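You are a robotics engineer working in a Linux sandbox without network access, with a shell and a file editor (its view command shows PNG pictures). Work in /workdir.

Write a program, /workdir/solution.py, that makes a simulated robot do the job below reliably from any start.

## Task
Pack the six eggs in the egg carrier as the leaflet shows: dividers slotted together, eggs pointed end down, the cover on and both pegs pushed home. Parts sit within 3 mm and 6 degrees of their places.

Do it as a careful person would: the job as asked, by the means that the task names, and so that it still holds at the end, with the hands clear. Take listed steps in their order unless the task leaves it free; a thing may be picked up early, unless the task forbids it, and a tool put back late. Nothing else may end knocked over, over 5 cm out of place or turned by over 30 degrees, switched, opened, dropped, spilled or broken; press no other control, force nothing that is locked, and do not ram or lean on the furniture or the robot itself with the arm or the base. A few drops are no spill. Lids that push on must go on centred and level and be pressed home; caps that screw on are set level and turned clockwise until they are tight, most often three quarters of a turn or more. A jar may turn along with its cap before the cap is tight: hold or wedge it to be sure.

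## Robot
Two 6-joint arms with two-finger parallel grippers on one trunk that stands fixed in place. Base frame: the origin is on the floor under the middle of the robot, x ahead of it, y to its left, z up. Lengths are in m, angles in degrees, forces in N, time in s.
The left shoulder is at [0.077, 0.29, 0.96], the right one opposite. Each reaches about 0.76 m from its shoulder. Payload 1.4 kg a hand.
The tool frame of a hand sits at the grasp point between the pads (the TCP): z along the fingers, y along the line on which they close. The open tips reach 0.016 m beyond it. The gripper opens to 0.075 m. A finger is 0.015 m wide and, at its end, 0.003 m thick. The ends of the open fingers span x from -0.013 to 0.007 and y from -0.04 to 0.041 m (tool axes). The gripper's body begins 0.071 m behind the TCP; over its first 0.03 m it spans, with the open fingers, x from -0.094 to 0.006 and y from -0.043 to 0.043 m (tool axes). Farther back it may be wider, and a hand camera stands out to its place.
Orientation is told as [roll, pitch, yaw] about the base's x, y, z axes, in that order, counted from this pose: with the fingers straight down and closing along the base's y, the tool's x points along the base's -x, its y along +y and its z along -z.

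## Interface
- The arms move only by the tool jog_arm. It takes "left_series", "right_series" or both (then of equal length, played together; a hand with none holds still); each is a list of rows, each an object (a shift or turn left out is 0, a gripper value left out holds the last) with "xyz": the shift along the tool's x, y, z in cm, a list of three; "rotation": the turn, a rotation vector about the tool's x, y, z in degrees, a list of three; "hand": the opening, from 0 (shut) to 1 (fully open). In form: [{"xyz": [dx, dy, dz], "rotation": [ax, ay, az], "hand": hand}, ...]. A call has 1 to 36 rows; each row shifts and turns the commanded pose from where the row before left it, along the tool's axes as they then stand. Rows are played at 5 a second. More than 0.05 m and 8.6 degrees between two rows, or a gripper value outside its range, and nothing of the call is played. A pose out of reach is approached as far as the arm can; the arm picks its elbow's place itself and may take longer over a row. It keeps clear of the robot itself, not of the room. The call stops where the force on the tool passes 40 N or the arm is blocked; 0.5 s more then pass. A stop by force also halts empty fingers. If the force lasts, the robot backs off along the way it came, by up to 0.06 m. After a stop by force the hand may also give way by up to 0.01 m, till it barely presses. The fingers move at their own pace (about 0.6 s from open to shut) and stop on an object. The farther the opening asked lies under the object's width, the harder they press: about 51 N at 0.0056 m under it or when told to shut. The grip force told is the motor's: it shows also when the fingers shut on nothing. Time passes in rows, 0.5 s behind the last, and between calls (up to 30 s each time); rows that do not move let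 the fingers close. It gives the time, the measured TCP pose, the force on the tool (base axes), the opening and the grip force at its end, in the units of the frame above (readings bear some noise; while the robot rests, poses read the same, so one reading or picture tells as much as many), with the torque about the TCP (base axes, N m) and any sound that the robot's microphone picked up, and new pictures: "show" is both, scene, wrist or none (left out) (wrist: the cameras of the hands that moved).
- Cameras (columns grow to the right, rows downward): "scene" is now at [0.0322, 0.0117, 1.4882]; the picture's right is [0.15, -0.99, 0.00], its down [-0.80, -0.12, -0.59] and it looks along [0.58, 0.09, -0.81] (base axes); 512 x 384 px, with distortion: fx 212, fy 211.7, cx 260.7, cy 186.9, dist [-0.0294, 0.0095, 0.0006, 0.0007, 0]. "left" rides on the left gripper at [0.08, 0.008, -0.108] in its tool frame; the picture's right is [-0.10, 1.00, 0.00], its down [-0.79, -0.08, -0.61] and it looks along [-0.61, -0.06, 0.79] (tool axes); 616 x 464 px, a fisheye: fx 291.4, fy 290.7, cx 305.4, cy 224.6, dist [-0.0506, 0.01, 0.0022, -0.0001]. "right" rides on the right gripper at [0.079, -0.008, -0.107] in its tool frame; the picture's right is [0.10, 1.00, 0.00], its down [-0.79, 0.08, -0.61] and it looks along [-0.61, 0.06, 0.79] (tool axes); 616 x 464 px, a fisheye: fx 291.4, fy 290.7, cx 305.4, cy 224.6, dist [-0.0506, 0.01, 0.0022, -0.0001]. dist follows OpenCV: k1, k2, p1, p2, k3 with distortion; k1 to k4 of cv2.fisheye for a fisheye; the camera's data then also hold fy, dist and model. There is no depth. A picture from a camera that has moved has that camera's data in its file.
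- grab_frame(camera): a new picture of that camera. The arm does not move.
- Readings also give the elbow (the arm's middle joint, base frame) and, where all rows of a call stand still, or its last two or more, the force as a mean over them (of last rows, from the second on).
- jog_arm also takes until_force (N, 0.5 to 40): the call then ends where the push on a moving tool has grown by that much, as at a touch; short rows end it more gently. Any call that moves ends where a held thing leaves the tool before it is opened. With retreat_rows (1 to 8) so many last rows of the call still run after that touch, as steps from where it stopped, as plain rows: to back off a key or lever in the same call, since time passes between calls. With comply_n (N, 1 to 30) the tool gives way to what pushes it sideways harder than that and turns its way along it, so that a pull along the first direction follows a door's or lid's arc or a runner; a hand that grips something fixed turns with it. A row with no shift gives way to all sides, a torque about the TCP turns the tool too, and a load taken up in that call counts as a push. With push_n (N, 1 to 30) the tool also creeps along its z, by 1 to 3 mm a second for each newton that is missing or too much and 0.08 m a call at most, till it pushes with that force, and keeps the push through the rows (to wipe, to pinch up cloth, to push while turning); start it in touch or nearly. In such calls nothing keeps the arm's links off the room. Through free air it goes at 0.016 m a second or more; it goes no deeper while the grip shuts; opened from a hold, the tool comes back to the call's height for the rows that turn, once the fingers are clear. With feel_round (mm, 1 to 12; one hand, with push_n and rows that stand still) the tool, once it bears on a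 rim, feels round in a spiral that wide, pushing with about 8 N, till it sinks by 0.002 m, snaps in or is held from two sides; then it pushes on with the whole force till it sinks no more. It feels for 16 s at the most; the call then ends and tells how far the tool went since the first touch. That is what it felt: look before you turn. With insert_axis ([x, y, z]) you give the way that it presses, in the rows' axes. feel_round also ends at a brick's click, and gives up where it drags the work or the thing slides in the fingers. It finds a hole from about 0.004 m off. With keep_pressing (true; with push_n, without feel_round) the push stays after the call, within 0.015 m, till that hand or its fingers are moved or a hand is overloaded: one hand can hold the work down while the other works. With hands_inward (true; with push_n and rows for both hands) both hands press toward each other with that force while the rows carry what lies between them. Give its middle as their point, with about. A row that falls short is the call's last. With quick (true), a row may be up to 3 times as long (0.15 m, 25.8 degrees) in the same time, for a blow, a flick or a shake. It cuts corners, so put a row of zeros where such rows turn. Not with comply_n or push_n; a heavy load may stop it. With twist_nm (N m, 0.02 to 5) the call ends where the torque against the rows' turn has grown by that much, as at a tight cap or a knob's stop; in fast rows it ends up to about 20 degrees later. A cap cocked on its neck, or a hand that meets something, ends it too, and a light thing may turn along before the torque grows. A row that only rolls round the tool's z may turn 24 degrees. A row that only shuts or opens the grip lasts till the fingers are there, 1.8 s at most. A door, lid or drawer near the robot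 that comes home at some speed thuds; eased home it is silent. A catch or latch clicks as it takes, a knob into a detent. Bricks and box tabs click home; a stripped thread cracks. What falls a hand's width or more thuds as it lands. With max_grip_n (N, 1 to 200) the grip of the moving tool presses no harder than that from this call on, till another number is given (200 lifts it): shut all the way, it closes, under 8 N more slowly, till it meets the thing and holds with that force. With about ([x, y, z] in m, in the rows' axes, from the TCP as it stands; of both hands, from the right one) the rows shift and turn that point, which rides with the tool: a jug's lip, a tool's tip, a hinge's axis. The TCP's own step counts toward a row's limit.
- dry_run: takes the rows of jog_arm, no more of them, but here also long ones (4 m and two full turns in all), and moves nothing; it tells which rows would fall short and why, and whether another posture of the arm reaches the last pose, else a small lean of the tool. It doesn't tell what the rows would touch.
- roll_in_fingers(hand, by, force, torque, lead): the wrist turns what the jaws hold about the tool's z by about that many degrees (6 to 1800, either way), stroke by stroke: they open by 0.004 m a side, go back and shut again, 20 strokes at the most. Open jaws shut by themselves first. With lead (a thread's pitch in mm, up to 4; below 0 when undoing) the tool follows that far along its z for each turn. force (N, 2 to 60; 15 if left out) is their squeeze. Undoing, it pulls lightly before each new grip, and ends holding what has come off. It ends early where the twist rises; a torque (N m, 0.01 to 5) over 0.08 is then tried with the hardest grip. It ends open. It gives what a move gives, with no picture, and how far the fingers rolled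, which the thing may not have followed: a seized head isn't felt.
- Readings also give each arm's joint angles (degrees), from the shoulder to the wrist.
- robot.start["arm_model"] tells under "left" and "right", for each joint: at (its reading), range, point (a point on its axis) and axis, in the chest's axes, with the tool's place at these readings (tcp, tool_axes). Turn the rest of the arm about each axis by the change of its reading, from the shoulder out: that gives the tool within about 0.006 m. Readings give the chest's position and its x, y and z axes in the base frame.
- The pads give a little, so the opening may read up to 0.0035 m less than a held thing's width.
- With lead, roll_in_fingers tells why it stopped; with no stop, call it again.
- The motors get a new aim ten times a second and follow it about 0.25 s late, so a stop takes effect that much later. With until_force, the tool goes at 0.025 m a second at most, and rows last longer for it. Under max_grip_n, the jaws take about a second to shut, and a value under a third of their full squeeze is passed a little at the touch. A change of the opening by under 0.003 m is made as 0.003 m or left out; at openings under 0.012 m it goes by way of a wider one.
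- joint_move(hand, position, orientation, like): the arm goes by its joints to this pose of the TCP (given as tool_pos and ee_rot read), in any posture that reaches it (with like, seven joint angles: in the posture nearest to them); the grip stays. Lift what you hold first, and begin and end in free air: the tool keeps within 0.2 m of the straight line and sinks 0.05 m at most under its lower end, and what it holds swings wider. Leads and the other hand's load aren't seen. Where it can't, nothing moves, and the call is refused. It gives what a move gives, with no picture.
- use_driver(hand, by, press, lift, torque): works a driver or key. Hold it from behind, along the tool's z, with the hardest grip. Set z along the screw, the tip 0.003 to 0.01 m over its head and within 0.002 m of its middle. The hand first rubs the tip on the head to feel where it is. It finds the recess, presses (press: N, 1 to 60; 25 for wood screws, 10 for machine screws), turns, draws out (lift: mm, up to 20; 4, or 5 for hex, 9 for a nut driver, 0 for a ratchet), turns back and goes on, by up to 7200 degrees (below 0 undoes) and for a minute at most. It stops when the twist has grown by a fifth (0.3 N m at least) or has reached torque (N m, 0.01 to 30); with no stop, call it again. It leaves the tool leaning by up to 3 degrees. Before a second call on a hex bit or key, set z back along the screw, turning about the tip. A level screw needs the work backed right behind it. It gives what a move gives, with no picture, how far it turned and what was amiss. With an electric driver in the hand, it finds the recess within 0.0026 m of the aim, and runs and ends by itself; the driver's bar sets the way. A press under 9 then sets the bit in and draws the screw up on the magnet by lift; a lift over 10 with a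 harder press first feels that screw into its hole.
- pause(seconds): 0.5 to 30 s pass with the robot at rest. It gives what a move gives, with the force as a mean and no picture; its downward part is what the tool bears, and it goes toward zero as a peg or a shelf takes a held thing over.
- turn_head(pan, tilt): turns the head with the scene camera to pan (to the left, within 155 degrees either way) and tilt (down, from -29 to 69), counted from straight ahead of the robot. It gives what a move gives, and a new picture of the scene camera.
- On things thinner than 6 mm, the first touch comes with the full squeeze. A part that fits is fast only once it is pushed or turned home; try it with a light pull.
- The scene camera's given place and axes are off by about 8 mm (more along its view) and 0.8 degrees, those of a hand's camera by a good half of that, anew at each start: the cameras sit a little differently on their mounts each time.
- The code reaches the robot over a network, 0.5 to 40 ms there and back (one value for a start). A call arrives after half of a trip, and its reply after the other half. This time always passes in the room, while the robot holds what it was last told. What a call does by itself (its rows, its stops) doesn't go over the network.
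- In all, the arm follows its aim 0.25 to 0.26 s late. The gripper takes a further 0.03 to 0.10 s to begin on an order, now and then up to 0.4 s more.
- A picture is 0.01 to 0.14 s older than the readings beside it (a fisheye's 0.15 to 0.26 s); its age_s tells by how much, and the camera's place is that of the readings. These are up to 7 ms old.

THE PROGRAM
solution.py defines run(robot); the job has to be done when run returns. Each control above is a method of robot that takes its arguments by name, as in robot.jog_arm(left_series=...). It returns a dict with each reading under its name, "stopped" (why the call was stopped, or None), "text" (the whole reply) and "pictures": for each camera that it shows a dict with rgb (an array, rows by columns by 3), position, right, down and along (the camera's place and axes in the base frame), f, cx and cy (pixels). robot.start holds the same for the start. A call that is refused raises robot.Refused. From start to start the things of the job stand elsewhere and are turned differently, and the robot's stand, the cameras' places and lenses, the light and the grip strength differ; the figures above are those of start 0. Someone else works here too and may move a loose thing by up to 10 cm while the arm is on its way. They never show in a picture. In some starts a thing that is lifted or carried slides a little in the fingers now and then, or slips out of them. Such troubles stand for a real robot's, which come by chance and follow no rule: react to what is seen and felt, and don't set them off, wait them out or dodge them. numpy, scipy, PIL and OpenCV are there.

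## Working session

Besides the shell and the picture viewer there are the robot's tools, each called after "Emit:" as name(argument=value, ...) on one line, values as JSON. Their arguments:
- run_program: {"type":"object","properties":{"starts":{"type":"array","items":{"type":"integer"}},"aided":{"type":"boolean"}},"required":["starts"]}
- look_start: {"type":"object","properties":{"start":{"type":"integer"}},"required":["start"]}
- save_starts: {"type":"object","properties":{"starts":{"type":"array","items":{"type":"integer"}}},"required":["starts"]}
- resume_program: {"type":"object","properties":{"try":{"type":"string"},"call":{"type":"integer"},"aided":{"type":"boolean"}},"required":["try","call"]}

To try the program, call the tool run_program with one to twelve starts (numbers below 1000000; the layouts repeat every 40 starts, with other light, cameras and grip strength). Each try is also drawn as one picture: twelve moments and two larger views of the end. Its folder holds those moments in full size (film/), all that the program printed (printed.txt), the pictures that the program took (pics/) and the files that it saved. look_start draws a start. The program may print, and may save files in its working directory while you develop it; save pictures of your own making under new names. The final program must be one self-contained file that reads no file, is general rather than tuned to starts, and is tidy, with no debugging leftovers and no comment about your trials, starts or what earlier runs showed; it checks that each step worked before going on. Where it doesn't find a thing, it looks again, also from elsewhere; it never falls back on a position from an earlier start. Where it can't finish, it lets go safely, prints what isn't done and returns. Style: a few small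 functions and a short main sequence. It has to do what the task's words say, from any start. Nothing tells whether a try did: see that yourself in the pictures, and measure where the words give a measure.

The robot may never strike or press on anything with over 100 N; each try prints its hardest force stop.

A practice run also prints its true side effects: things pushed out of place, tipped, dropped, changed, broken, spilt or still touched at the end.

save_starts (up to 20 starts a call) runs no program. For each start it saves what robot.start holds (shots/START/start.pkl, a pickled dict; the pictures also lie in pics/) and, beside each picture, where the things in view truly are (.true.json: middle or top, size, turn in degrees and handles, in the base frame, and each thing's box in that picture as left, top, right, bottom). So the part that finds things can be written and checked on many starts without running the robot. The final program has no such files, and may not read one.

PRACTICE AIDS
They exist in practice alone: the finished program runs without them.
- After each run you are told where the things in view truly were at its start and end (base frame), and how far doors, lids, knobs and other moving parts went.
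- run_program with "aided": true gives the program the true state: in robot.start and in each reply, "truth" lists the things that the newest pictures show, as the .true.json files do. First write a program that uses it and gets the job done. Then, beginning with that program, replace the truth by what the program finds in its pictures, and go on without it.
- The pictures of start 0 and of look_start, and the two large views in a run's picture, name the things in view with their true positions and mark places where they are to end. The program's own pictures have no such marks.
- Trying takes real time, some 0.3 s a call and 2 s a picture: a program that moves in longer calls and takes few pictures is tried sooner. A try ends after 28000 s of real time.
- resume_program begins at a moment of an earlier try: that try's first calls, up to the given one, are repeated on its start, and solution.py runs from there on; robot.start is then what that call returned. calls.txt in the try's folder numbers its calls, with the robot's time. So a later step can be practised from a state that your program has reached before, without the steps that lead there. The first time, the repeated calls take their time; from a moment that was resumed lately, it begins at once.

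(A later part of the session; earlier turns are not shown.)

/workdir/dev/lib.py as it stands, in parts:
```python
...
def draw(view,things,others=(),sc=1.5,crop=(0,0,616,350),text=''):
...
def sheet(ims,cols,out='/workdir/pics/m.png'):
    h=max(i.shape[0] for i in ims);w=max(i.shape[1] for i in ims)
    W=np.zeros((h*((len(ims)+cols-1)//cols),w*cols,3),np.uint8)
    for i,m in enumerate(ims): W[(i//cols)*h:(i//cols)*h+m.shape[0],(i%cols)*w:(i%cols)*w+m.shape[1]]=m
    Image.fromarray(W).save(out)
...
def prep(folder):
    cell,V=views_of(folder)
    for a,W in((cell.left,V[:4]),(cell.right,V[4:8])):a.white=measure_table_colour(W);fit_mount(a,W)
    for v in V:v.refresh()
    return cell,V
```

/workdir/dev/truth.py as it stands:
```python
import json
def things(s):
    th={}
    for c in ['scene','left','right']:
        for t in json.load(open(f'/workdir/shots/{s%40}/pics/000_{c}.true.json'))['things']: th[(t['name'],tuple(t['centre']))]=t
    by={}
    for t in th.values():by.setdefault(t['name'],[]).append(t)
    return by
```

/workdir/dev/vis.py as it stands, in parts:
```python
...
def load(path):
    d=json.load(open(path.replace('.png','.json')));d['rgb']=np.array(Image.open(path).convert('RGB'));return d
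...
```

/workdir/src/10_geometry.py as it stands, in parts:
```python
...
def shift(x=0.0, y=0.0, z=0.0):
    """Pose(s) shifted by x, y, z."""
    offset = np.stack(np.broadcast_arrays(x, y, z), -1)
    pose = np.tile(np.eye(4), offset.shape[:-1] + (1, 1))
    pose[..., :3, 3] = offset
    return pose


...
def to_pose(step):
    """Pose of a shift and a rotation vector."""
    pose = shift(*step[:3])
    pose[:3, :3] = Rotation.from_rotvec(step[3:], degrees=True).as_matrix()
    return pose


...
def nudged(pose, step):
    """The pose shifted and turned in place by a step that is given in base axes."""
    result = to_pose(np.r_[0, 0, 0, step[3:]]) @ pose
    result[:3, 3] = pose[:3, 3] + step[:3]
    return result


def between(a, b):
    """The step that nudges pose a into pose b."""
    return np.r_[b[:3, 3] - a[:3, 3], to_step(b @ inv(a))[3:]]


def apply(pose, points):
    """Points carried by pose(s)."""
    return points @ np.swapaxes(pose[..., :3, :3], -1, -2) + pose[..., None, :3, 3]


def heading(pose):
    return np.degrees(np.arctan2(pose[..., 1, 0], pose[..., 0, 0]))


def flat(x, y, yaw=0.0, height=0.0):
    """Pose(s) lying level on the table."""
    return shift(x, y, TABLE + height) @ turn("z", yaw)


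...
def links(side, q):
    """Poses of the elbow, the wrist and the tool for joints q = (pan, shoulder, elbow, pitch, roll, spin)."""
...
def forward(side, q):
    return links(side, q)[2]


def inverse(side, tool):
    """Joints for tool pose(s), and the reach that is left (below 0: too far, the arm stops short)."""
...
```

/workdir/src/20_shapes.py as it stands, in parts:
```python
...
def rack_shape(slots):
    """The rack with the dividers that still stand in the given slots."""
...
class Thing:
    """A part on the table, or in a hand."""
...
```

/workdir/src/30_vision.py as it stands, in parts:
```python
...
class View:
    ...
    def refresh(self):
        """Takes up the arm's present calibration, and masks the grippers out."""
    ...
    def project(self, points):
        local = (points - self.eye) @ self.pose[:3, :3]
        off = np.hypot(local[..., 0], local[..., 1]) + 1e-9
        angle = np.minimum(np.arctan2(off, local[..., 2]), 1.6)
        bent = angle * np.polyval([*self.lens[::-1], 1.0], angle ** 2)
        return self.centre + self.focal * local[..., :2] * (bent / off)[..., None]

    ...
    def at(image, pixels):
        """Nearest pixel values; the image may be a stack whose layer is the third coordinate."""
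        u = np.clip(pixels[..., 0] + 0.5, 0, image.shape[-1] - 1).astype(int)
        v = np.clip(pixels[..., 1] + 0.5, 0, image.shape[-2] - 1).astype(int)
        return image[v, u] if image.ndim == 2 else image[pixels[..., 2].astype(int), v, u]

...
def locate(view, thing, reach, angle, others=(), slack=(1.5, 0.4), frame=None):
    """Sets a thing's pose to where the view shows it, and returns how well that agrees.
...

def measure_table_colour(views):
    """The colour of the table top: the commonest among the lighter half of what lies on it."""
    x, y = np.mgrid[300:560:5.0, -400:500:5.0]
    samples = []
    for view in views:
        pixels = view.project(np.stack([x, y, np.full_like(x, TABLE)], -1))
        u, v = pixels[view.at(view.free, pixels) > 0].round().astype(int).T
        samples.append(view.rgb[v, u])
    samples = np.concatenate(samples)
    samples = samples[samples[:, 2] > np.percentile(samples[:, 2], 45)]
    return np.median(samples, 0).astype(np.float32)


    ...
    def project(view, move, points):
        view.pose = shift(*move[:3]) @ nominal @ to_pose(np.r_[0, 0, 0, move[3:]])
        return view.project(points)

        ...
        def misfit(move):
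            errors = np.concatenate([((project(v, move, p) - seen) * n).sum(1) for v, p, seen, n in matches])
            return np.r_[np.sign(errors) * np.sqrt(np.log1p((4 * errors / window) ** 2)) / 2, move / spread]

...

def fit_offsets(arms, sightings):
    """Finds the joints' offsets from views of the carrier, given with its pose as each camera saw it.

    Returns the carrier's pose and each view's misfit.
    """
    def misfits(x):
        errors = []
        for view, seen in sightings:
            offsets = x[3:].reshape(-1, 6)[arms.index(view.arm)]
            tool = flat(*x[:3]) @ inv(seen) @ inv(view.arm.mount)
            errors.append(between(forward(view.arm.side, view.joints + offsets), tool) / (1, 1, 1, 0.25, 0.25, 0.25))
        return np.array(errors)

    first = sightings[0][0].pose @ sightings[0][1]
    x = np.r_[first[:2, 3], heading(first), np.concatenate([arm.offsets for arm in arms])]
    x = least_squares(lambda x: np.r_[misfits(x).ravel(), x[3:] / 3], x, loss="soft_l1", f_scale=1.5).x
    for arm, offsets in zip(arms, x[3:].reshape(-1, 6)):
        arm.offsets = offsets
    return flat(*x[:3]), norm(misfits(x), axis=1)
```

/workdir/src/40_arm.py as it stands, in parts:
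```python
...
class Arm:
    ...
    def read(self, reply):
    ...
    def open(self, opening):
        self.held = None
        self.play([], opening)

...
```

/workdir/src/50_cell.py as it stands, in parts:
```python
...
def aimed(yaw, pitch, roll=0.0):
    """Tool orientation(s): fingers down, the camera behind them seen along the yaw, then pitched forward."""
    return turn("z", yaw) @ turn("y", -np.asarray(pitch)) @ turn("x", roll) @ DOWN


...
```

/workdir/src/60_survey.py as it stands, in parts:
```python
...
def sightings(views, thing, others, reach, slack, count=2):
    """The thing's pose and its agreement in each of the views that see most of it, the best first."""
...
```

```bash
cd /workdir/dev && python3 - <<'E'
from lib import *
D=pickle.load(open('/tmp/sight.pkl','rb'))
for s in(0,14,16,38):
  C,S=D[s]
  for sd in('left','right'):
    T=[t for t in S if t[0]==sd]
    def res(x):return np.array([between(forward(sd,q+x[:6]),nudged(C,np.r_[x[6],x[7],0,0,0,x[8]])@inv(seen)@inv(M)) for _,q,M,seen,b in T])
    x=least_squares(lambda x:np.r_[(res(x)/(1,1,1,.25,.25,.25)).ravel(),x[:6]/3,x[6:]/5],np.zeros(9),loss='cauchy',f_scale=1.5).x
    print(s,sd,x)
    for t,r in zip(T,res(x)):print('    ',r,'%.2f d%.0f'%(t[4],norm(t[3][:3,3])),t[1].round())
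E
```

```text
0 left [-0.03  0.45 -1.12  1.91  0.47  0.47 -0.97  0.33  0.3 ]
     [ 0.01  0.62  3.06 -0.44 -0.08 -0.13] 0.89 d579 [ 26.  -4. 103.  70.  -5. -26.]
     [-2.54 -0.59  2.01 -0.21 -0.1   0.21] 0.90 d508 [ 21.  -5. 109.  48. -10. -18.]
     [-0.7   0.71 -0.36  0.   -0.03  0.02] 0.90 d398 [-24.   2. 101.  46.   7.  12.]
     [ 0.81  0.25  0.61  0.25 -0.07  0.14] 0.91 d476 [-36.   2.  98.  70.   5.  25.]
     [ 0.94  0.12  0.08  0.34 -0.29  0.22] 0.94 d280 [-34.  47.  58.  73.   6. -99.]
     [-0.83 -0.43 -0.92  0.08  0.03 -0.27] 0.91 d287 [-24.  28.  85.  42.   1.   1.]
     [ 1.31 -0.79  0.27 -0.15 -0.16 -0.07] 0.93 d275 [-12.  53.  48.  78.  -6.  99.]
     [-0.24  0.93 -0.48 -0.03  0.15  0.01] 0.86 d285 [-29.  33.  76.  49.  15.  33.]
     [ 0.09 -0.84 -0.53  0.02 -0.05 -0.17] 0.94 d295 [-24.  40.  62.  60.   1.   1.]
0 right [ 0.53  0.68 -1.42  0.31 -0.67  4.93  2.36  2.    0.53]
     [ 3.   -3.56  2.87  0.61  0.38  0.06] 0.81 d554 [ 36.   1.  98.  73.  -6. -35.]
     [-3.55  1.29  1.18  0.21 -0.27  0.14] 0.90 d464 [ 33.   6.  97.  47. -15. -24.]
     [-6.28  1.85  3.09  0.24 -0.85 -0.13] 0.90 d580 [ -2.  -6. 112.  41.   1.   1.]
     [ 0.75  0.41 -1.21  0.84 -0.57 -0.05] 0.89 d653 [ -5. -10. 109.  70.   1.   5.]
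     [-0.38 -0.48 -1.07 -0.15 -0.25 -0.1 ] 0.90 d310 [ 47.  44.  57.  47. -14. -22.]
     [-2.1   0.1   0.02 -0.17 -0.06  0.15] 0.92 d285 [42. 46. 59. 41. -1. -1.]
     [ 0.18  0.43  0.35 -0.14 -0.    0.04] 0.93 d316 [34. 50. 46. 57. 22. 37.]
     [ 0.38 -1.99 -0.29 -0.29 -0.06 -0.09] 0.91 d282 [39. 48. 56. 43. 10. 15.]
     [ 0.13 -1.84 -0.44 -0.19  0.04 -0.09] 0.93 d280 [42. 47. 58. 41.  0. -0.]
14 left [-0.62  0.3  -0.87  1.59  2.04 -1.47 -2.29  1.53 -0.57]
     [ 0.59 -0.27  2.11 -0.61 -0.29 -0.05] 0.92 d527 [ 27.  -4. 102.  71.  -5. -26.]
     [-1.09  0.    2.35 -0.45 -0.04 -0.04] 0.94 d463 [ 21.  -5. 109.  48. -10. -18.]
     [-3.99 -1.75  0.96  0.53 -0.25  0.25] 0.96 d348 [-24.   1. 102.  46.   7.  12.]
     [ 0.21  1.29  0.09 -0.04 -0.01  0.05] 0.90 d414 [-35.   2.  97.  70.   5.  24.]
     [ 0.45  0.07 -0.38  0.42 -0.17  0.16] 0.94 d305 [-36.  33.  74.  72.  -2. -58.]
     [-1.73  0.67 -0.4   0.14  0.15 -0.35] 0.88 d291 [-30.   6. 115.  34.   0.   1.]
     [ 0.61 -0.62 -0.43 -0.12 -0.13 -0.08] 0.88 d298 [-24.  34.  72.  72.   2.  59.]
     [-0.28  1.3  -0.72  0.04  0.12  0.14] 0.95 d292 [-33.  18.  96.  51.  10.  32.]
     [ 0.87 -0.83 -0.13  0.03  0.05 -0.15] 0.94 d271 [-30.  43.  65.  70.   0.   1.]
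14 right [ 0.39  0.92 -1.18  0.16 -0.97  0.76  2.02  2.25  0.28]
     [-0.06  0.23  1.17  0.37 -0.37 -0.07] 0.92 d478 [ 36.   1.  97.  73.  -6. -35.]
     [-5.14  2.28  2.91  0.28 -0.6   0.29] 0.95 d403 [ 33.   6.  96.  47. -15. -24.]
     [ 0.48  0.43 -0.63 -0.17 -0.1  -0.07] 0.95 d287 [ 57.  49.  49.  68. -22. -55.]
     [-1.27 -1.11  0.07 -0.09  0.13  0.55] 0.89 d286 [50. 34. 75. 45. -0. -1.]
     [ 1.01 -0.92 -1.29 -0.19 -0.17 -0.35] 0.97 d269 [ 63.  57.  44.  78. -14.  96.]
     [-1.43 -0.41 -0.45  0.02 -0.12  0.16] 0.91 d286 [45. 37. 70. 52. 14. 32.]
     [ 1.3   0.41  0.8  -0.17  0.15 -0.  ] 0.91 d292 [50. 49. 47. 66.  0. -0.]
16 left [ 0.25  0.26 -0.94 -1.01 -0.36  1.6  10.44 -1.19  0.63]
     [ 1.6   0.36  5.34 -0.3   0.13 -0.35] 0.98 d523 [ 26.  -3. 103.  71.  -5. -26.]
     [-1.24  0.23  2.21 -0.18  0.    0.  ] 0.94 d452 [ 21.  -5. 109.  48. -10. -18.]
     [-0.86  0.56 -0.63  0.18 -0.07 -0.  ] 0.94 d377 [-24.   1. 101.  47.   7.  12.]
     [ 0.26 -0.07  0.07  0.22 -0.11  0.16] 0.93 d457 [-35.   2.  97.  70.   5.  25.]
     [ 1.29  0.74 -0.88 -0.09 -0.08  0.33] 0.88 d279 [-20.  43.  62.  73.  -2. -58.]
     [-1.18 -1.04 -0.08  0.18  0.07 -0.06] 0.92 d303 [-15.  12. 106.  37.   0.   1.]
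     [-0.2  -0.84  0.77 -0.27 -0.29 -0.16] 0.88 d278 [-8. 43. 62. 74.  2. 73.]
     [-0.02  0.5  -0.58 -0.03 -0.06  0.13] 0.88 d301 [-17.  26.  84.  56.   9.  33.]
     [ 0.5  -0.84  0.22  0.09  0.01  0.05] 0.91 d308 [-15.  35.  68.  66.   0.   1.]
16 right [-0.19  1.26 -1.94  2.34 -0.55 -0.43  0.91  0.99  0.41]
     [-0.8   0.01  0.88 -0.19 -0.8  -0.49] 0.90 d560 [ 36.   2.  97.  73.  -6. -35.]
     [-1.11  1.5  -0.8   0.43 -0.51  0.25] 0.93 d478 [ 33.   6.  96.  47. -15. -24.]
     [ 1.98  0.28  0.48  0.23 -0.75 -0.03] 0.85 d680 [ -4. -10. 108.  70.   1.   4.]
     [ 0.43 -0.61 -0.02  0.09 -0.09 -0.09] 0.93 d350 [ 57.  46.  48.  55. -15. -23.]
     [-1.49  0.46  0.08 -0.17 -0.07  0.17] 0.90 d317 [51. 45. 54. 46. -1. -1.]
     [-0.33  0.62  0.36 -0.09 -0.03  0.09] 0.93 d316 [45. 50. 46. 53. 13. 21.]
     [ 1.29 -1.48 -0.56 -0.08  0.05 -0.05] 0.93 d313 [46. 48. 50. 50. 11. 16.]
     [ 0.59 -1.39 -0.32 -0.12  0.06 -0.02] 0.91 d314 [51. 46. 54. 47. -0. -1.]
38 left [  0.34   0.39  -0.07   4.85  -0.62  -0.98 -17.87   0.22   0.38]
     [ 0.18 -0.32  2.71 -0.24 -0.11  0.12] 0.94 d507 [ 27.  -4. 103.  70.  -5. -26.]
     [-0.74  0.14  1.47 -0.12 -0.11 -0.01] 0.93 d432 [ 21.  -5. 110.  47. -10. -18.]
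     [-0.24  0.75 -0.5   0.13 -0.12 -0.11] 0.96 d385 [-24.   2. 101.  46.   7.  12.]
     [ 0.62  0.23 -0.12  0.18 -0.04 -0.01] 0.95 d472 [-35.   2.  98.  70.   5.  25.]
     [ 0.35  0.79 -0.23  0.07 -0.4   0.3 ] 0.95 d280 [-18.  49.  53.  78.   6. -83.]
     [-0.08 -0.84 -0.19  0.06  0.07 -0.21] 0.94 d284 [-7. 21. 93. 40.  0.  0.]
     [ 0.74 -0.78  0.26  0.   -0.42 -0.04] 0.94 d276 [ 4. 44. 63. 72. -6. 98.]
     [ 0.07  0.92 -0.21 -0.09  0.09  0.06] 0.92 d282 [-13.  25.  87.  47.  15.  34.]
     [-0.96 -1.   -0.55  0.14  0.13 -0.04] 0.95 d299 [-7. 48. 46. 76.  0.  1.]
38 right [ 0.45  1.33 -2.46 -0.91  0.54 -0.8   5.03  9.08  1.41]
     [ 0.95 -1.14 -0.52  0.24 -0.66 -0.41] 0.95 d604 [ 36.   2.  98.  73.  -6. -35.]
     [-1.9   0.64  0.77  0.43 -0.61  0.17] 0.94 d527 [ 33.   6.  97.  47. -15. -24.]
     [-0.04  2.58  0.75  0.07 -1.15 -0.3 ] 0.91 d730 [ -5. -10. 109.  69.   1.   5.]
     [ 0.59 -0.19 -1.35  0.03 -0.24 -0.11] 0.93 d329 [ 57.  53.  44.  44. -18. -21.]
     [-2.02  0.85 -0.24 -0.18 -0.11  0.24] 0.91 d302 [50. 53. 48. 37. -0. -0.]
     [-0.62  0.47  0.18 -0.13  0.1   0.13] 0.92 d329 [42. 53. 45. 44. 18. 21.]
     [ 0.83 -1.57  0.12 -0.2   0.1   0.04] 0.91 d330 [43. 49. 52. 39. 14. 16.]
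     [ 0.06 -1.45 -0.08 -0.22 -0.04  0.03] 0.89 d303 [49. 54. 47. 37.  0.  0.]
```

```bash
cd /workdir/dev && cat > an5.py <<'E'
from lib import *
D=pickle.load(open('/tmp/sight.pkl','rb'))
def solve(s,prior,ms,mean=np.zeros(6),sag=0):
    C,S=D[s]
    def res(x):
        R=[]
        for side,q,M,seen,b in S:
            k=0 if side=='left' else 1
            M2=to_pose(x[15+6*k:21+6*k])@M
            cam=forward(side,q+x[3+6*k:9+6*k])@M2
            e=between(nudged(C,np.r_[x[0],x[1],0,0,0,x[2]])@shift(z=40),cam@seen@shift(z=40));d=norm(seen[:3,3])/300
            R.append(e/np.r_[[1.2*d]*3,[.25*d]*3])
        return np.array(R)
    x=least_squares(lambda x:np.r_[res(x).ravel(),(x[3:15]-np.tile(mean,2))/np.tile(prior,2),x[15:]/np.tile(ms,2)],np.zeros(27),loss='soft_l1',f_scale=1.5,max_nfev=10).x
    print('  ',s,x[:3],x[3:15].round(1),x[15:].round(1) if ms[3]>.1 else '',np.sqrt((res(x)**2).mean(0)).round(1))
for prior,ms in (([3]*6,[.01]*6),([.5,.5,.5,2.5,2.5,2.5],[.01]*6),([.5,.5,.5,2.5,2.5,2.5],[.3,.3,.5,.4,.4,.4]),([3]*6,[.3,.3,.5,.4,.4,.4])):
    print(prior,ms)
    for s in(0,14,16,38,21,34):solve(s,np.array(prior),np.array(ms))
E
time python3 an5.py
```

```text
[3, 3, 3, 3, 3, 3] [0.01, 0.01, 0.01, 0.01, 0.01, 0.01]
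   0 [1.2  8.17 1.38] [ 0.9  0.2 -0.8  1.8  0.5  0.6  0.9  1.6 -3.1  1.  -0.4  5.3]  [0.9 1.  0.9 0.8 0.8 0.5]
   14 [-1.08  5.8   0.36] [ 0.1  0.1 -0.6  1.6  2.  -1.2  0.9  1.1 -1.5  0.3 -1.   0.4]  [1.3 0.8 1.2 1.  0.8 0.9]
   16 [ 8.56 -4.36 -0.45] [-0.1  0.1 -0.8 -1.  -0.6  1.  -1.1  1.7 -2.8  2.7 -0.5 -0.5]  [0.8 0.9 0.9 0.5 0.8 0.6]
   38 [-11.1   13.81   2.11] [ 2.2  1.3 -1.5  5.2 -0.7 -1.1  1.7 -0.3  0.3 -1.8  0.3 -1.3]  [1.3 1.4 1.9 0.6 1.1 0.5]
   21 [  6.83 -10.21  -1.16] [-0.2 -2.   0.3 -3.2 -1.4 -2.6 -1.2  2.3 -2.3  3.1 -1.   1.2]  [0.7 1.8 0.6 0.7 0.2 0.3]
   34 [-8.07  3.72  0.33] [ 1.4 -0.1 -0.1  3.3 -0.2  3.5  1.6 -0.4  0.1  1.3 -2.7 -1.6]  [0.7 0.3 0.8 1.  0.7 0.4]
[0.5, 0.5, 0.5, 2.5, 2.5, 2.5] [0.01, 0.01, 0.01, 0.01, 0.01, 0.01]
   0 [-0.43  5.05  1.  ] [ 0.5  0.  -0.5  1.6  0.5  0.6  0.7  0.4 -0.9  0.  -0.4  5.1]  [0.8 0.8 1.4 1.  0.7 0.5]
   14 [-2.    4.27  0.2 ] [-0.2 -0.  -0.4  1.5  2.  -1.2  0.8  0.4 -0.3 -0.2 -1.   0.3]  [1.1 0.7 1.4 1.1 0.8 0.9]
   16 [ 7.01 -6.29 -0.71] [-0.4 -0.1 -0.4 -1.2 -0.6  1.  -1.   0.5 -0.7  1.7 -0.6 -0.8]  [0.8 0.9 1.4 0.6 0.7 0.6]
   38 [-6.07  5.61  1.24] [ 1.2  2.2 -2.5  5.2 -0.6 -1.   0.9 -0.4  0.2 -1.3  0.4 -1.5]  [2.  2.  2.3 0.6 1.9 0.5]
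   21 [  8.58 -22.63  -2.68] [-0.9 -0.5 -0.6 -4.  -2.  -3.2 -2.   0.5 -0.2  2.7 -1.3  0.5]  [0.8 0.7 1.  0.9 0.4 0.4]
   34 [-7.64  0.61  0.13] [ 0.8  0.  -0.1  3.2 -0.1  3.9  1.1 -0.4  0.   1.4 -2.6 -1.3]  [0.8 0.5 0.9 1.  0.7 0.3]
[0.5, 0.5, 0.5, 2.5, 2.5, 2.5] [0.3, 0.3, 0.5, 0.4, 0.4, 0.4]
   0 [-0.43  3.9   0.89] [ 0.4  0.1 -0.5  1.6  0.6  0.6  0.7  0.3 -0.7 -0.1 -0.6  4.5] [ 0.1 -0.  -0.2  0.1  0.1 -0.   0.1  0.  -0.4 -0.2 -0.  -0.5] [0.8 0.8 1.5 0.9 0.7 0.5]
   14 [-1.36  4.83  0.4 ] [-0.1  0.  -0.4  1.4  2.1 -1.   0.8  0.5 -0.4 -0.4 -1.1  0.4] [-0.  -0.  -0.3  0.1  0.1  0.  -0.   0.1 -0.1 -0.2  0.1 -0.1] [1.  0.7 1.4 1.1 0.7 0.8]
   16 [ 7.16 -6.12 -0.6 ] [-0.4 -0.1 -0.4 -1.2 -0.5  1.  -0.9  0.5 -0.6  1.5 -1.  -0.7] [ 0.1  0.  -0.2  0.1  0.  -0.1  0.  -0.  -0.2 -0.4  0.1  0. ] [0.8 0.8 1.3 0.7 0.6 0.6]
   38 [-15.27  23.24   3.29] [ 3.3  0.1  0.4  4.5 -0.6 -1.   2.5  0.3 -0.5 -2.   0.1 -1.1] [ 0.1  0.  -0.   0.   0.2  0.  -0.   0.1 -0.  -0.4  0.  -0.1] [1.1 0.8 1.5 0.7 0.6 0.5]
   21 [  8.5  -22.75  -2.76] [-0.8 -0.5 -0.5 -4.2 -2.1 -3.3 -2.   0.4 -0.2  2.8 -1.2  0.4] [ 0.  -0.  -0.1 -0.   0.3  0.1 -0.  -0.  -0.   0.2 -0.1  0. ] [0.7 0.6 0.9 0.8 0.5 0.4]
   34 [-7.76  0.69  0.06] [ 0.8  0.2 -0.3  3.5 -0.1  3.5  1.1 -0.2 -0.1  1.7 -2.4 -1.3] [-0.  -0.  -0.1 -0.  -0.6 -0.3  0.   0.  -0.2  0.1 -0.4  0. ] [0.7 0.4 0.6 0.7 0.3 0.3]
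[3, 3, 3, 3, 3, 3] [0.3, 0.3, 0.5, 0.4, 0.4, 0.4]
   0 [1.34 7.57 1.34] [ 0.9  0.3 -0.9  1.8  0.5  0.6  0.8  1.6 -3.   1.  -0.5  5.2] [ 0.2 -0.  -0.1  0.1  0.1 -0.   0.   0.  -0.2 -0.1 -0.  -0.1] [0.8 1.  0.9 0.7 0.7 0.5]
   14 [-0.37  6.61  0.6 ] [ 0.2  0.1 -0.5  1.5  2.1 -1.1  0.9  1.2 -1.6  0.2 -1.1  0.5] [ 0.  -0.  -0.3  0.1  0.   0.   0.   0.1 -0.1 -0.2  0.1 -0.1] [1.2 0.7 1.1 1.  0.7 0.8]
   16 [ 8.46 -4.98 -0.45] [-0.2  0.1 -0.8 -1.1 -0.5  1.  -1.   1.7 -2.7  2.8 -0.8 -0.5] [ 0.1  0.  -0.1  0.1  0.  -0.1  0.   0.  -0.2 -0.3 -0.1  0. ] [0.8 0.9 0.9 0.6 0.6 0.6]
   38 [-8.94  9.4   1.82] [ 1.7  1.7 -2.   5.2 -0.6 -0.9  1.4  0.1 -0.7 -0.7 -0.1 -1.4] [ 0.1 -0.   0.  -0.   0.3  0.   0.3  0.1 -1.3 -0.5 -0.6 -0. ] [1.4 1.6 1.6 0.8 1.1 0.6]
   21 [ 12.49 -24.61  -2.64] [-1.6  0.5 -1.8 -3.6 -1.5 -2.6 -2.7  1.9 -2.   3.5 -0.9  1.1] [ 0.   0.  -0.  -0.1  0.1  0.  -0.   0.  -0.   0.2 -0.2 -0. ] [0.4 0.6 0.4 0.5 0.2 0.3]
   34 [-6.82  3.2   0.24] [ 1.2  0.6 -0.9  4.  -0.2  3.5  1.5  0.1 -0.4  1.7 -2.6 -1.6] [-0.  -0.  -0.1 -0.1 -0.7 -0.  -0.   0.  -0.1  0.  -0.4  0. ] [0.7 0.2 0.4 0.5 0.3 0.3]
real	0m17.616s
user	0m17.709s
sys	0m0.060s
```

```bash
cd /workdir && python3 - <<'E'
p='src/30_vision.py';s=open(p).read()
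old=s[s.index('def fit_offsets('):]
new='''def fit_offsets(arms, sightings):
    """Finds the joints' offsets from views of the carrier, given with its pose as each camera saw it.

    Returns the carrier's pose and each view's misfit.
    """
    def misfits(x):
        errors = []
        for view, seen in sightings:
            offsets = x[3:].reshape(-1, 6)[arms.index(view.arm)]
            placed = forward(view.arm.side, view.joints + offsets) @ view.arm.mount @ seen
            errors.append(between(flat(*x[:3]), placed) / np.repeat([1.2, 0.25], 3) * 300 / norm(seen[:3, 3]))
        return np.array(errors)

    first = sightings[0][0].pose @ sightings[0][1]
    x, spread = np.r_[first[:2, 3], heading(first), np.zeros(6 * len(arms))], np.tile(OFFSET_SPREAD, len(arms))
    for loss in ("linear", "soft_l1"):
        x = least_squares(lambda x: np.r_[misfits(x).ravel(), x[3:] / spread], x, loss=loss, f_scale=2).x
    for arm, offsets in zip(arms, x[3:].reshape(-1, 6)):
        arm.offsets = offsets
    return flat(*x[:3]), norm(misfits(x), axis=1)
'''
s=s.replace(old,new).replace('''def measure_table_colour''','''OFFSET_SPREAD = (0.7, 0.8, 0.8, 3.0, 3.0, 3.0)


def measure_table_colour''')
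open(p,'w').write(s)
E
cat > dev/t5.py <<'E'
from lib import *
def calib(s):
    cell,V=prep(f'/workdir/runs/008_start{s}');t=truth(s)['egg carrier'][0];C=flat(*np.array(t['centre'][:2])*1000,t['yaw']);S=[]
    for v in V:
        c=Thing('c',CARRIER,C)
        if v.at(v.free,v.project(apply(C,CARRIER.points))).mean()<.55:continue
        if locate(v,c,50,12,slack=(10,3))>.75:S.append((v,inv(v.pose)@c.pose))
    P,m=fit_offsets([cell.left,cell.right],S)
    for v in V:v.refresh()
    print(s,between(C,P),m.round(1))
    return cell,V,P,C
def true_things(s):
    T=truth(s);mm=lambda t:np.array(t['centre'][:2])*1000;L=mm(T['long divider'][0]);x0,y0=L-(163,515)
    out=[Thing('carrier',CARRIER,flat(*mm(T['egg carrier'][0]),T['egg carrier'][0]['yaw'])),Thing('cover',COVER,flat(*mm(T['carrier cover'][0]),T['carrier cover'][0]['yaw'])),
      Thing('rack',rack_shape((0,1,2)),flat(L[0]+50,L[1],-90)),Thing('tray',TRAY,flat(x0+37.5,y0-75,90))]
    out+=[Thing('egg',EGG,flat(*mm(t),0,t['foot_top_z'][0]*1000-740)) for t in T['brown egg']]+[Thing('peg',PEG,flat(*mm(t),t['yaw']+180)) for t in T['locking peg']]
    return out
if __name__=='__main__':
  ims=[]
  for s in(0,14,16):
    cell,V,P,C=calib(s);T=true_things(s)
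    for v in(V[0],V[1],V[4],V[7]):
        r=[]
        for t in T:
            g=t.pose
            if v.at(v.free,v.project(apply(g,t.shape.points))).mean()<.5:continue
            a=locate(v,t,15,5,T,(2.5,.7));r.append('%s %.2f'%(t.name,a)+str(between(g,t.pose)[:3].round().astype(int)))
        print('  ',*r);ims.append(draw(v,T,T,sc=1.0))
        T=true_things(s)
  sheet(ims,3)
E
cd dev && python3 t5.py
```

```text
0 [0.09 6.41 0.   0.   0.   1.16] [3.  2.1 0.7 1.4 2.1 2.4 3.1 3.3 2.6 1.6 1.7 1.2 1.1 1.9 2.4 1.4 2.6 1.9]
   carrier 0.90[ 0  9 -5] cover 0.78[-6  8 -2] rack 0.90[-6 11 -4] tray 0.49[ 0 11  1] egg 0.75[ 1 15 -1] egg 0.63[-2 17 -1] egg 0.79[ 2 15 -2] egg 0.79[ 1 16 -3] egg 0.90[ 2 18 -3] peg 0.82[-5 17 -1] peg 0.59[-1 23 -1]
   carrier 0.90[ 1  7 -4] cover 0.80[-5  6 -1] rack 0.86[-4  9 -3] egg 0.67[ 2 12 -1] peg 0.92[-4 15 -2] peg 0.59[-1 18  0]
   carrier 0.82[-3  7 -2] cover 0.80[-12   6  -1] rack 0.77[-14   5  -2] tray 0.78[15  2 -6] egg 0.76[ 4  3 -1] egg 0.94[ 2  5 -1] egg 0.75[ 5  3 -1] egg 0.63[ 5  4 -1] egg 0.66[6 3 0] egg 0.70[ 6  4 -1] peg 0.59[-6 12 -2]
   carrier 0.90[-5  2 -3] cover 0.68[-13  -3  -2] rack 0.70[-18  -9  -2] tray 0.75[ 1 -2 -3] egg 0.79[ 1  0 -1] egg 0.86[-1  0 -1] egg 0.86[ 3  0 -1] egg 0.94[ 3  1 -2] egg 0.74[ 4 -1  0] egg 0.82[ 5  1 -2] peg 0.52[-11   2   0] peg 0.74[1 2 0]
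14 [-1.65  4.62  0.    0.    0.    0.21] [3.6 2.9 3.2 0.6 2.8 4.4 2.4 2.1 2.  1.3 1.6 1.8 2.7 3.  1.5 1.5]
   carrier 0.92[-3  8 -6] cover 0.94[-7  9  2] rack 0.80[-6 10 -2] egg 0.68[-5 18 -1] egg 0.66[-3 18 -2] peg 0.60[-5 19 -2] peg 0.86[-4 21 -4]
   carrier 0.94[-1  6 -4] rack 0.82[-5  8  1] peg 0.80[-4 16  0]
   carrier 0.91[-2  2 -4] rack 0.91[-12  -5  -2] tray 0.54[ 0 -1 -9] egg 0.91[ 0 -1 -1] egg 0.93[ 1  0 -1] egg 0.88[ 3 -1 -3] egg 0.80[ 3  0 -2] egg 0.86[ 3 -2 -1] egg 0.88[ 4 -1 -2] peg 0.88[0 1 0] peg 0.88[3 1 0]
   carrier 0.67[-5 -3 -8] rack 0.54[  0 -18   1] tray 0.44[ 1 -7 -2] egg 0.85[-2 -4 -2] egg 0.78[-3 -5 -2] egg 0.87[-1 -4 -2] egg 0.86[-1 -3 -2] egg 0.93[ 0 -4  0] egg 0.93[ 0 -3 -1] peg 0.85[-5 -5  0] peg 0.86[-1 -3 -1]
16 [ 7.56 -5.45  0.    0.    0.   -0.63] [3.4 2.3 1.1 1.9 2.9 2.8 2.9 1.9 1.7 2.2 1.  0.8 0.5 2.  1.1 1.8 1.7]
   carrier 0.98[ 5 -5 -4] cover 0.86[ 8  0 -1] rack 0.89[ 8 -4 -2] tray 0.42[-10  -1   1] egg 0.74[0 5 0] egg 0.86[-1  5  0] egg 0.65[-2  6 -1] peg 0.87[-2  3  0] peg 0.77[-5  3  0]
   carrier 0.94[ 7 -6 -4] rack 0.91[11 -5  0] peg 0.82[0 2 0] peg 0.88[-1 -1 -2]
   carrier 0.90[ 3 -4 -3] rack 0.90[ 3 -8 -1] tray 0.64[-1 -3 -7] egg 0.87[ 2 -2 -1] egg 0.90[ 2 -4  0] egg 0.88[ 1 -3  0] egg 0.80[ 1 -4 -1] egg 0.96[ 1 -4 -1] egg 0.72[ 1 -5 -1] peg 0.83[ 1 -6 -1] peg 0.91[-1 -6 -1]
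   carrier 0.85[  2 -11  -4] tray 0.53[  4 -10   0] egg 0.89[ 1 -5 -2] egg 0.90[ 0 -9  0] egg 0.85[-1 -6 -1] egg 0.93[-1 -8 -1] egg 0.90[-2 -6  0] egg 0.92[-2 -8 -1] peg 0.80[ -2 -12   0] peg 0.91[ -2 -13  -1]
```

View /workdir/pics/m.png

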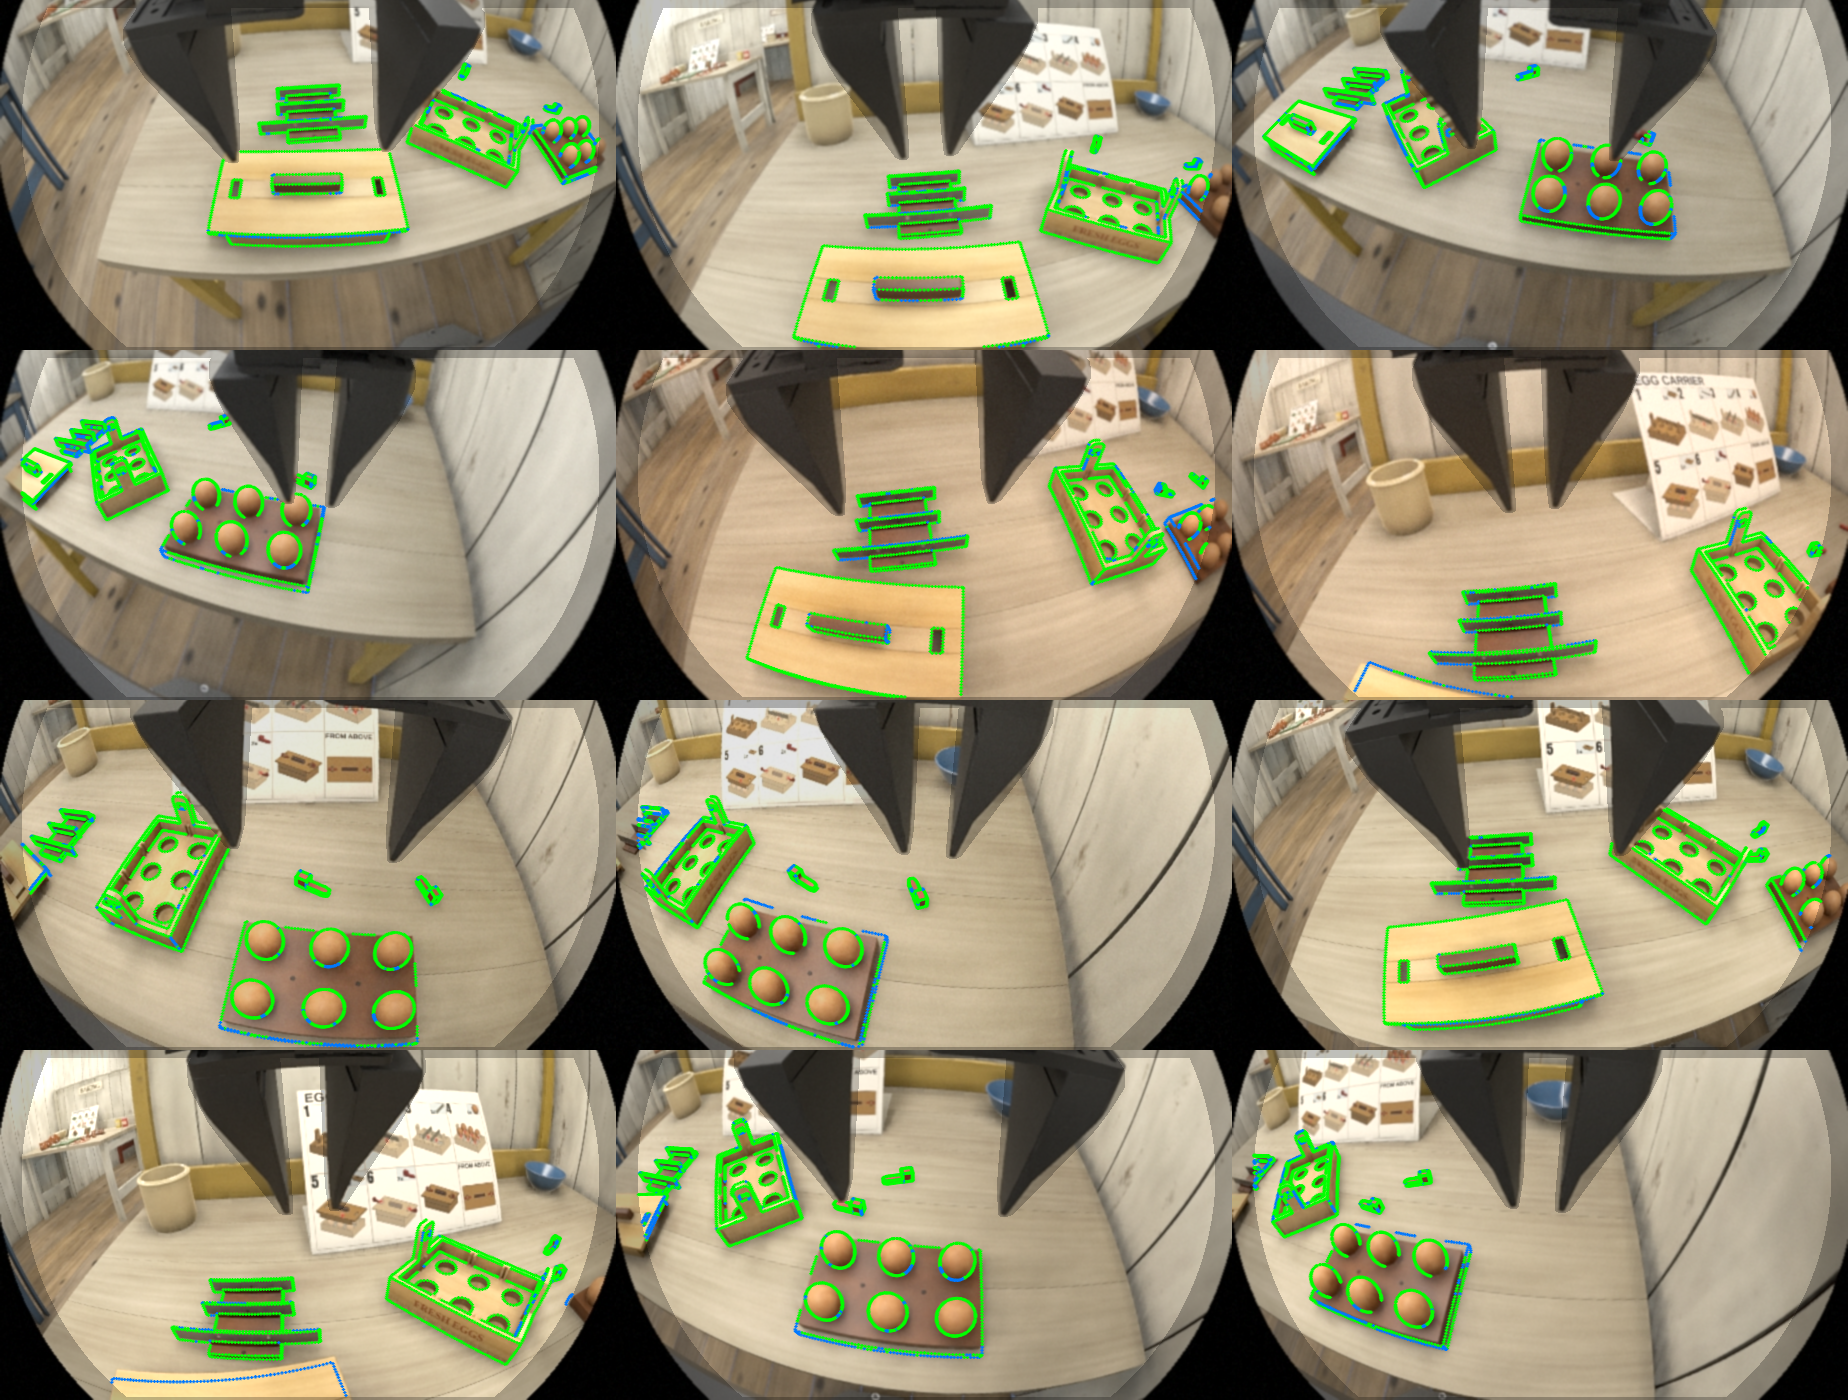

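```bash
cd /workdir/dev && cat > an6.py <<'E'
from t5 import *
out={}
for s in(0,14,16,38,21,34):
    cell,V,P,C=calib(s);S=[]
    for v in V:
        T=true_things(s)
        for k,t in enumerate(T[:3]):
            g=t.pose
            if v.at(v.free,v.project(apply(g,t.shape.points))).mean()<.8 or norm(t.middle-v.eye)>560:continue
            a=locate(v,t,25,5,T,(6,1.6))
            if a>.8:S.append((v.arm.side,v.joints,v.arm.mount,inv(v.pose)@t.pose,k))
    out[s]=([t.pose for t in true_things(s)[:3]],S)
pickle.dump(out,open('/tmp/sight2.pkl','wb'))
E
python3 an6.py >/dev/null; cat > an7.py <<'E'
from lib import *
D=pickle.load(open('/tmp/sight2.pkl','rb'));keys=list(D);print({s:len(D[s][1]) for s in D})
def levers(side,q):
    a,b,c=links(side,q);pan=np.radians(q[:,0]);u=np.stack([np.cos(pan),np.sin(pan)],1);n=u[:,::-1]*(-1,1)
    rel=lambda p:p[:,:2]-SHOULDER[side][:2]
    e=(rel(a[:,:3,3])*u).sum(1);w=(rel(b[:,:3,3])*u).sum(1);com=rel(apply(c,np.array([[-30,0,-100.]]))[:,0]);h=(com*u).sum(1)
    return np.array([e-20,w-e,h-w,(com*n).sum(1)])/100
G=[]
for i,s in enumerate(keys):
  for k,sd in enumerate(('left','right')):
    S=[t for t in D[s][1] if t[0]==sd];q=np.array([t[1] for t in S])
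    G.append((i,k,sd,q,levers(sd,q),S[0][2],np.array([t[3] for t in S]),np.array([t[4] for t in S])))
def solve(mode):
    def res(x,det=False):
        p=x[:10];R=[];P=[]
        for i,k,sd,q,L,M,seen,ob in G:
            y=x[10+33*i:10+33*(i+1)];d=np.zeros_like(q)
            if mode==1:
                t3=.4*L[2];t2=t3+.65*L[1];t1=t2+L[0];d[:,1]=p[0]*t1;d[:,2]=p[1]*t2;d[:,3]=p[2]*t3;d[:,4]=p[3]*.4*L[3]
            if mode>=2:
                d[:,1]=p[0]*L[0]+p[4]*L[1]+p[5]*L[2];d[:,2]=p[1]*L[1]+p[6]*L[2];d[:,3]=p[2]*L[2];d[:,4]=p[3]*L[3]
            poses=np.array([nudged(D[keys[i]][0][j],np.r_[y[3*j],y[3*j+1],0,0,0,y[3*j+2]]) for j in range(3)])[ob]
            got=shift(*(p[7:10]*(1,1-2*k,1)*(mode==3)))@forward(sd,q+d+y[9+6*k:15+6*k])@to_pose(y[21+6*k:27+6*k])@M@seen
            e=np.c_[got[:,:3,3]-poses[:,:3,3],Rotation.from_matrix(got[:,:3,:3]@poses[:,:3,:3].transpose(0,2,1)).as_rotvec(degrees=True)]
            R.append(e/(norm(seen[:,:3,3],axis=1)[:,None]/300))
            if k==0:P+=[y[:9]/.3,y[9:21]/3,y[21:]/np.tile([.3,.3,.5,.4,.4,.4],2)]
        R=np.concatenate(R)
        return R if det else np.r_[(R/np.repeat([1.2,.3],3)).ravel(),np.concatenate(P),p/5]
    x=least_squares(res,np.zeros(10+33*len(keys)),max_nfev=4).x
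    x=least_squares(res,x,loss='soft_l1',f_scale=1.5,max_nfev=4).x
    R=res(x,True);print('mode',mode,'rms',np.sqrt((R**2).mean(0)),'p',x[:10])
    print(np.array([x[10+33*i+9:10+33*i+21] for i in range(len(keys))]).round(1))
for m in(0,1,2,3):solve(m)
E
time python3 an7.py
```

```text
{0: 22, 14: 16, 16: 26, 38: 24, 21: 10, 34: 11}
mode 0 rms [1.61 2.48 2.12 0.3  0.24 0.15] p [0. 0. 0. 0. 0. 0. 0. 0. 0. 0.]
[[ 0.   0.7 -1.6  2.3  0.3  0.5  0.1 -0.5  0.6 -0.6 -0.5  1.4]
 [-0.5  0.7 -1.3  1.7  1.9 -1.1  0.4  0.3 -0.2 -0.1 -1.   0.2]
 [ 0.3 -1.5  1.3 -1.4 -0.6  1.3 -0.2  1.  -1.5  2.2 -1.1 -0.5]
 [ 0.4  3.5 -4.7  5.7 -0.7 -1.2  0.4 -1.7  3.1 -3.2 -0.1 -1.7]
 [ 1.1 -5.8  3.5 -3.8 -1.5 -2.6 -0.2  2.1 -2.   3.1 -0.9  1.2]
 [ 0.3  2.4 -2.8  4.   0.2 -0.   0.8  0.9 -1.2  1.7 -2.6 -1.4]]
mode 1 rms [1.47 2.57 2.12 0.3  0.23 0.16] p [ 0.19  0.11  1.51  1.91  0.    0.   -0.   -0.    0.    0.  ]
[[-0.   0.  -1.6  1.9  0.5  0.4  0.6 -1.4  0.9 -1.2 -0.9  7.4]
 [-0.6  0.3 -1.5  1.7  2.  -1.1  0.4 -0.5 -0.1 -0.5 -1.   0.2]
 [ 0.2 -2.   1.2 -1.5 -0.5  1.4 -0.2 -0.3 -0.5  1.  -0.8 -0.5]
 [ 0.5  3.3 -5.4  5.9 -0.7 -1.2  0.4 -2.4  2.6 -3.6  0.  -1.6]
 [ 1.8 -7.   4.8 -4.9 -2.  -3.1 -0.1  1.4 -1.6  2.3 -0.9  1.1]
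 [ 0.9  1.7 -2.7  3.7 -0.1  5.1  1.   0.5 -1.3  1.4 -2.8 -1.6]]
mode 2 rms [1.46 2.45 2.03 0.3  0.22 0.16] p [ 0.21 -0.26 -0.07  0.99 -0.07  0.09  0.68  0.    0.    0.  ]
[[-0.1  0.5 -1.1  2.2  0.4  0.5  0.  -1.   1.3 -0.9 -0.5  1.3]
 [-0.6  0.8 -1.   1.9  2.  -1.1  0.4 -0.1  0.6 -0.3 -1.   0.2]
 [ 0.2 -1.6  1.8 -1.3 -0.5  1.3 -0.2 -0.   0.2  1.2 -0.8 -0.5]
 [ 0.5  3.5 -4.5  6.  -0.7 -1.2  0.4 -2.3  3.8 -3.7  0.  -1.6]
 [ 1.  -5.8  4.  -3.9 -1.3 -2.4 -0.   2.1 -1.7  3.1 -1.   1.1]
 [ 0.3  2.3 -2.2  3.9  0.1 -0.1  1.   0.9 -0.8  1.6 -2.8 -1.6]]
mode 3 rms [1.39 2.42 2.01 0.3  0.23 0.16] p [ 0.29  0.09  0.1   0.5  -0.32  0.17  0.47  2.77 -0.21  0.21]
[[-0.2  0.6 -1.2  1.9  0.5  0.5  0.2 -1.1  1.4 -1.3 -0.5  1. ]
 [-0.7  0.8 -1.1  1.7  2.  -0.9  0.6 -0.1  0.5 -0.6 -0.9  0.1]
 [ 0.1 -1.6  1.8 -1.6 -0.5  1.4  0.  -0.1  0.3  0.9 -0.8 -0.7]
 [ 0.4  3.4 -4.3  5.6 -0.6 -1.1  0.6 -2.4  4.  -4.1  0.  -1.7]
 [ 1.1 -5.9  3.7 -3.9 -1.3 -2.5  0.1  2.2 -1.8  2.9 -1.   1.1]
 [ 0.2  2.3 -2.3  3.7  0.1 -0.   1.1  1.  -1.   1.5 -2.8 -1.6]]
real	0m21.254s
user	0m24.050s
sys	0m0.064s
```

```bash
cd /workdir/dev && python3 - <<'E'
from lib import *
O=np.array([[ 0.,0.7,-1.6,2.3,0.3,0.5,0.1,-0.5,0.6,-0.6,-0.5,1.4],[-0.5,0.7,-1.3,1.7,1.9,-1.1,0.4,0.3,-0.2,-0.1,-1.,0.2],[0.3,-1.5,1.3,-1.4,-0.6,1.3,-0.2,1.,-1.5,2.2,-1.1,-0.5],[0.4,3.5,-4.7,5.7,-0.7,-1.2,0.4,-1.7,3.1,-3.2,-0.1,-1.7],[1.1,-5.8,3.5,-3.8,-1.5,-2.6,-0.2,2.1,-2.,3.1,-0.9,1.2],[0.3,2.4,-2.8,4.,0.2,-0.,0.8,0.9,-1.2,1.7,-2.6,-1.4]]).reshape(-1,6)
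for r,h,p in((280,230,0),(300,50,0),(400,50,0),(400,150,0),(400,230,0),(450,50,0),(400,50,20),(500,50,20),(550,50,40)):
    T=flat(60+r,300,0,h)@aimed(0,p);q=inverse('left',T)[0]
    E=np.array([between(T,forward('left',q+o)) for o in O]);print(r,h,p,q.round(),np.sqrt((E**2).mean(0)),E.mean(0)[:3])
E
```

```text
280 230 0 [ 0. 11. 94. 74. -0.  0.] [2.26 2.69 4.4  1.17 2.82 1.11] [-1.57 -0.17  2.12]
300 50 0 [  0.  29. 114.  37.  -0.   0.] [3.35 2.73 5.03 1.17 2.82 1.11] [-0.68 -0.07  1.53]
400 50 0 [ 0. 48. 81. 51. -0.  0.] [4.89 3.02 7.61 1.17 2.82 1.11] [-1.26  0.35  1.59]
400 150 0 [ 0. 41. 69. 70. -0.  0.] [4.   3.01 7.09 1.17 2.82 1.11] [-1.72  0.34  1.78]
400 230 0 [ 0. 42. 49. 89. -0.  0.] [4.46 3.   7.17 1.17 2.82 1.11] [-2.31  0.34  1.73]
450 50 0 [ 0. 60. 57. 62. -0.  0.] [6.54 3.25 8.99 1.17 2.82 1.11] [-1.75  0.57  1.63]
400 50 20 [  0.  32. 109.  19.  -0.   0.] [3.47 3.01 8.71 1.1  2.81 1.08] [-0.87  0.35  0.69]
500 50 20 [ 0. 51. 75. 34. -0.  0.] [ 5.3   3.5  11.55  1.1   2.81  1.08] [-1.51  0.77  0.76]
550 50 40 [ 0. 48. 88.  4. -0.  0.] [ 3.69  3.78 14.65  1.09  2.81  1.03] [-1.02  0.98 -0.2 ]
```

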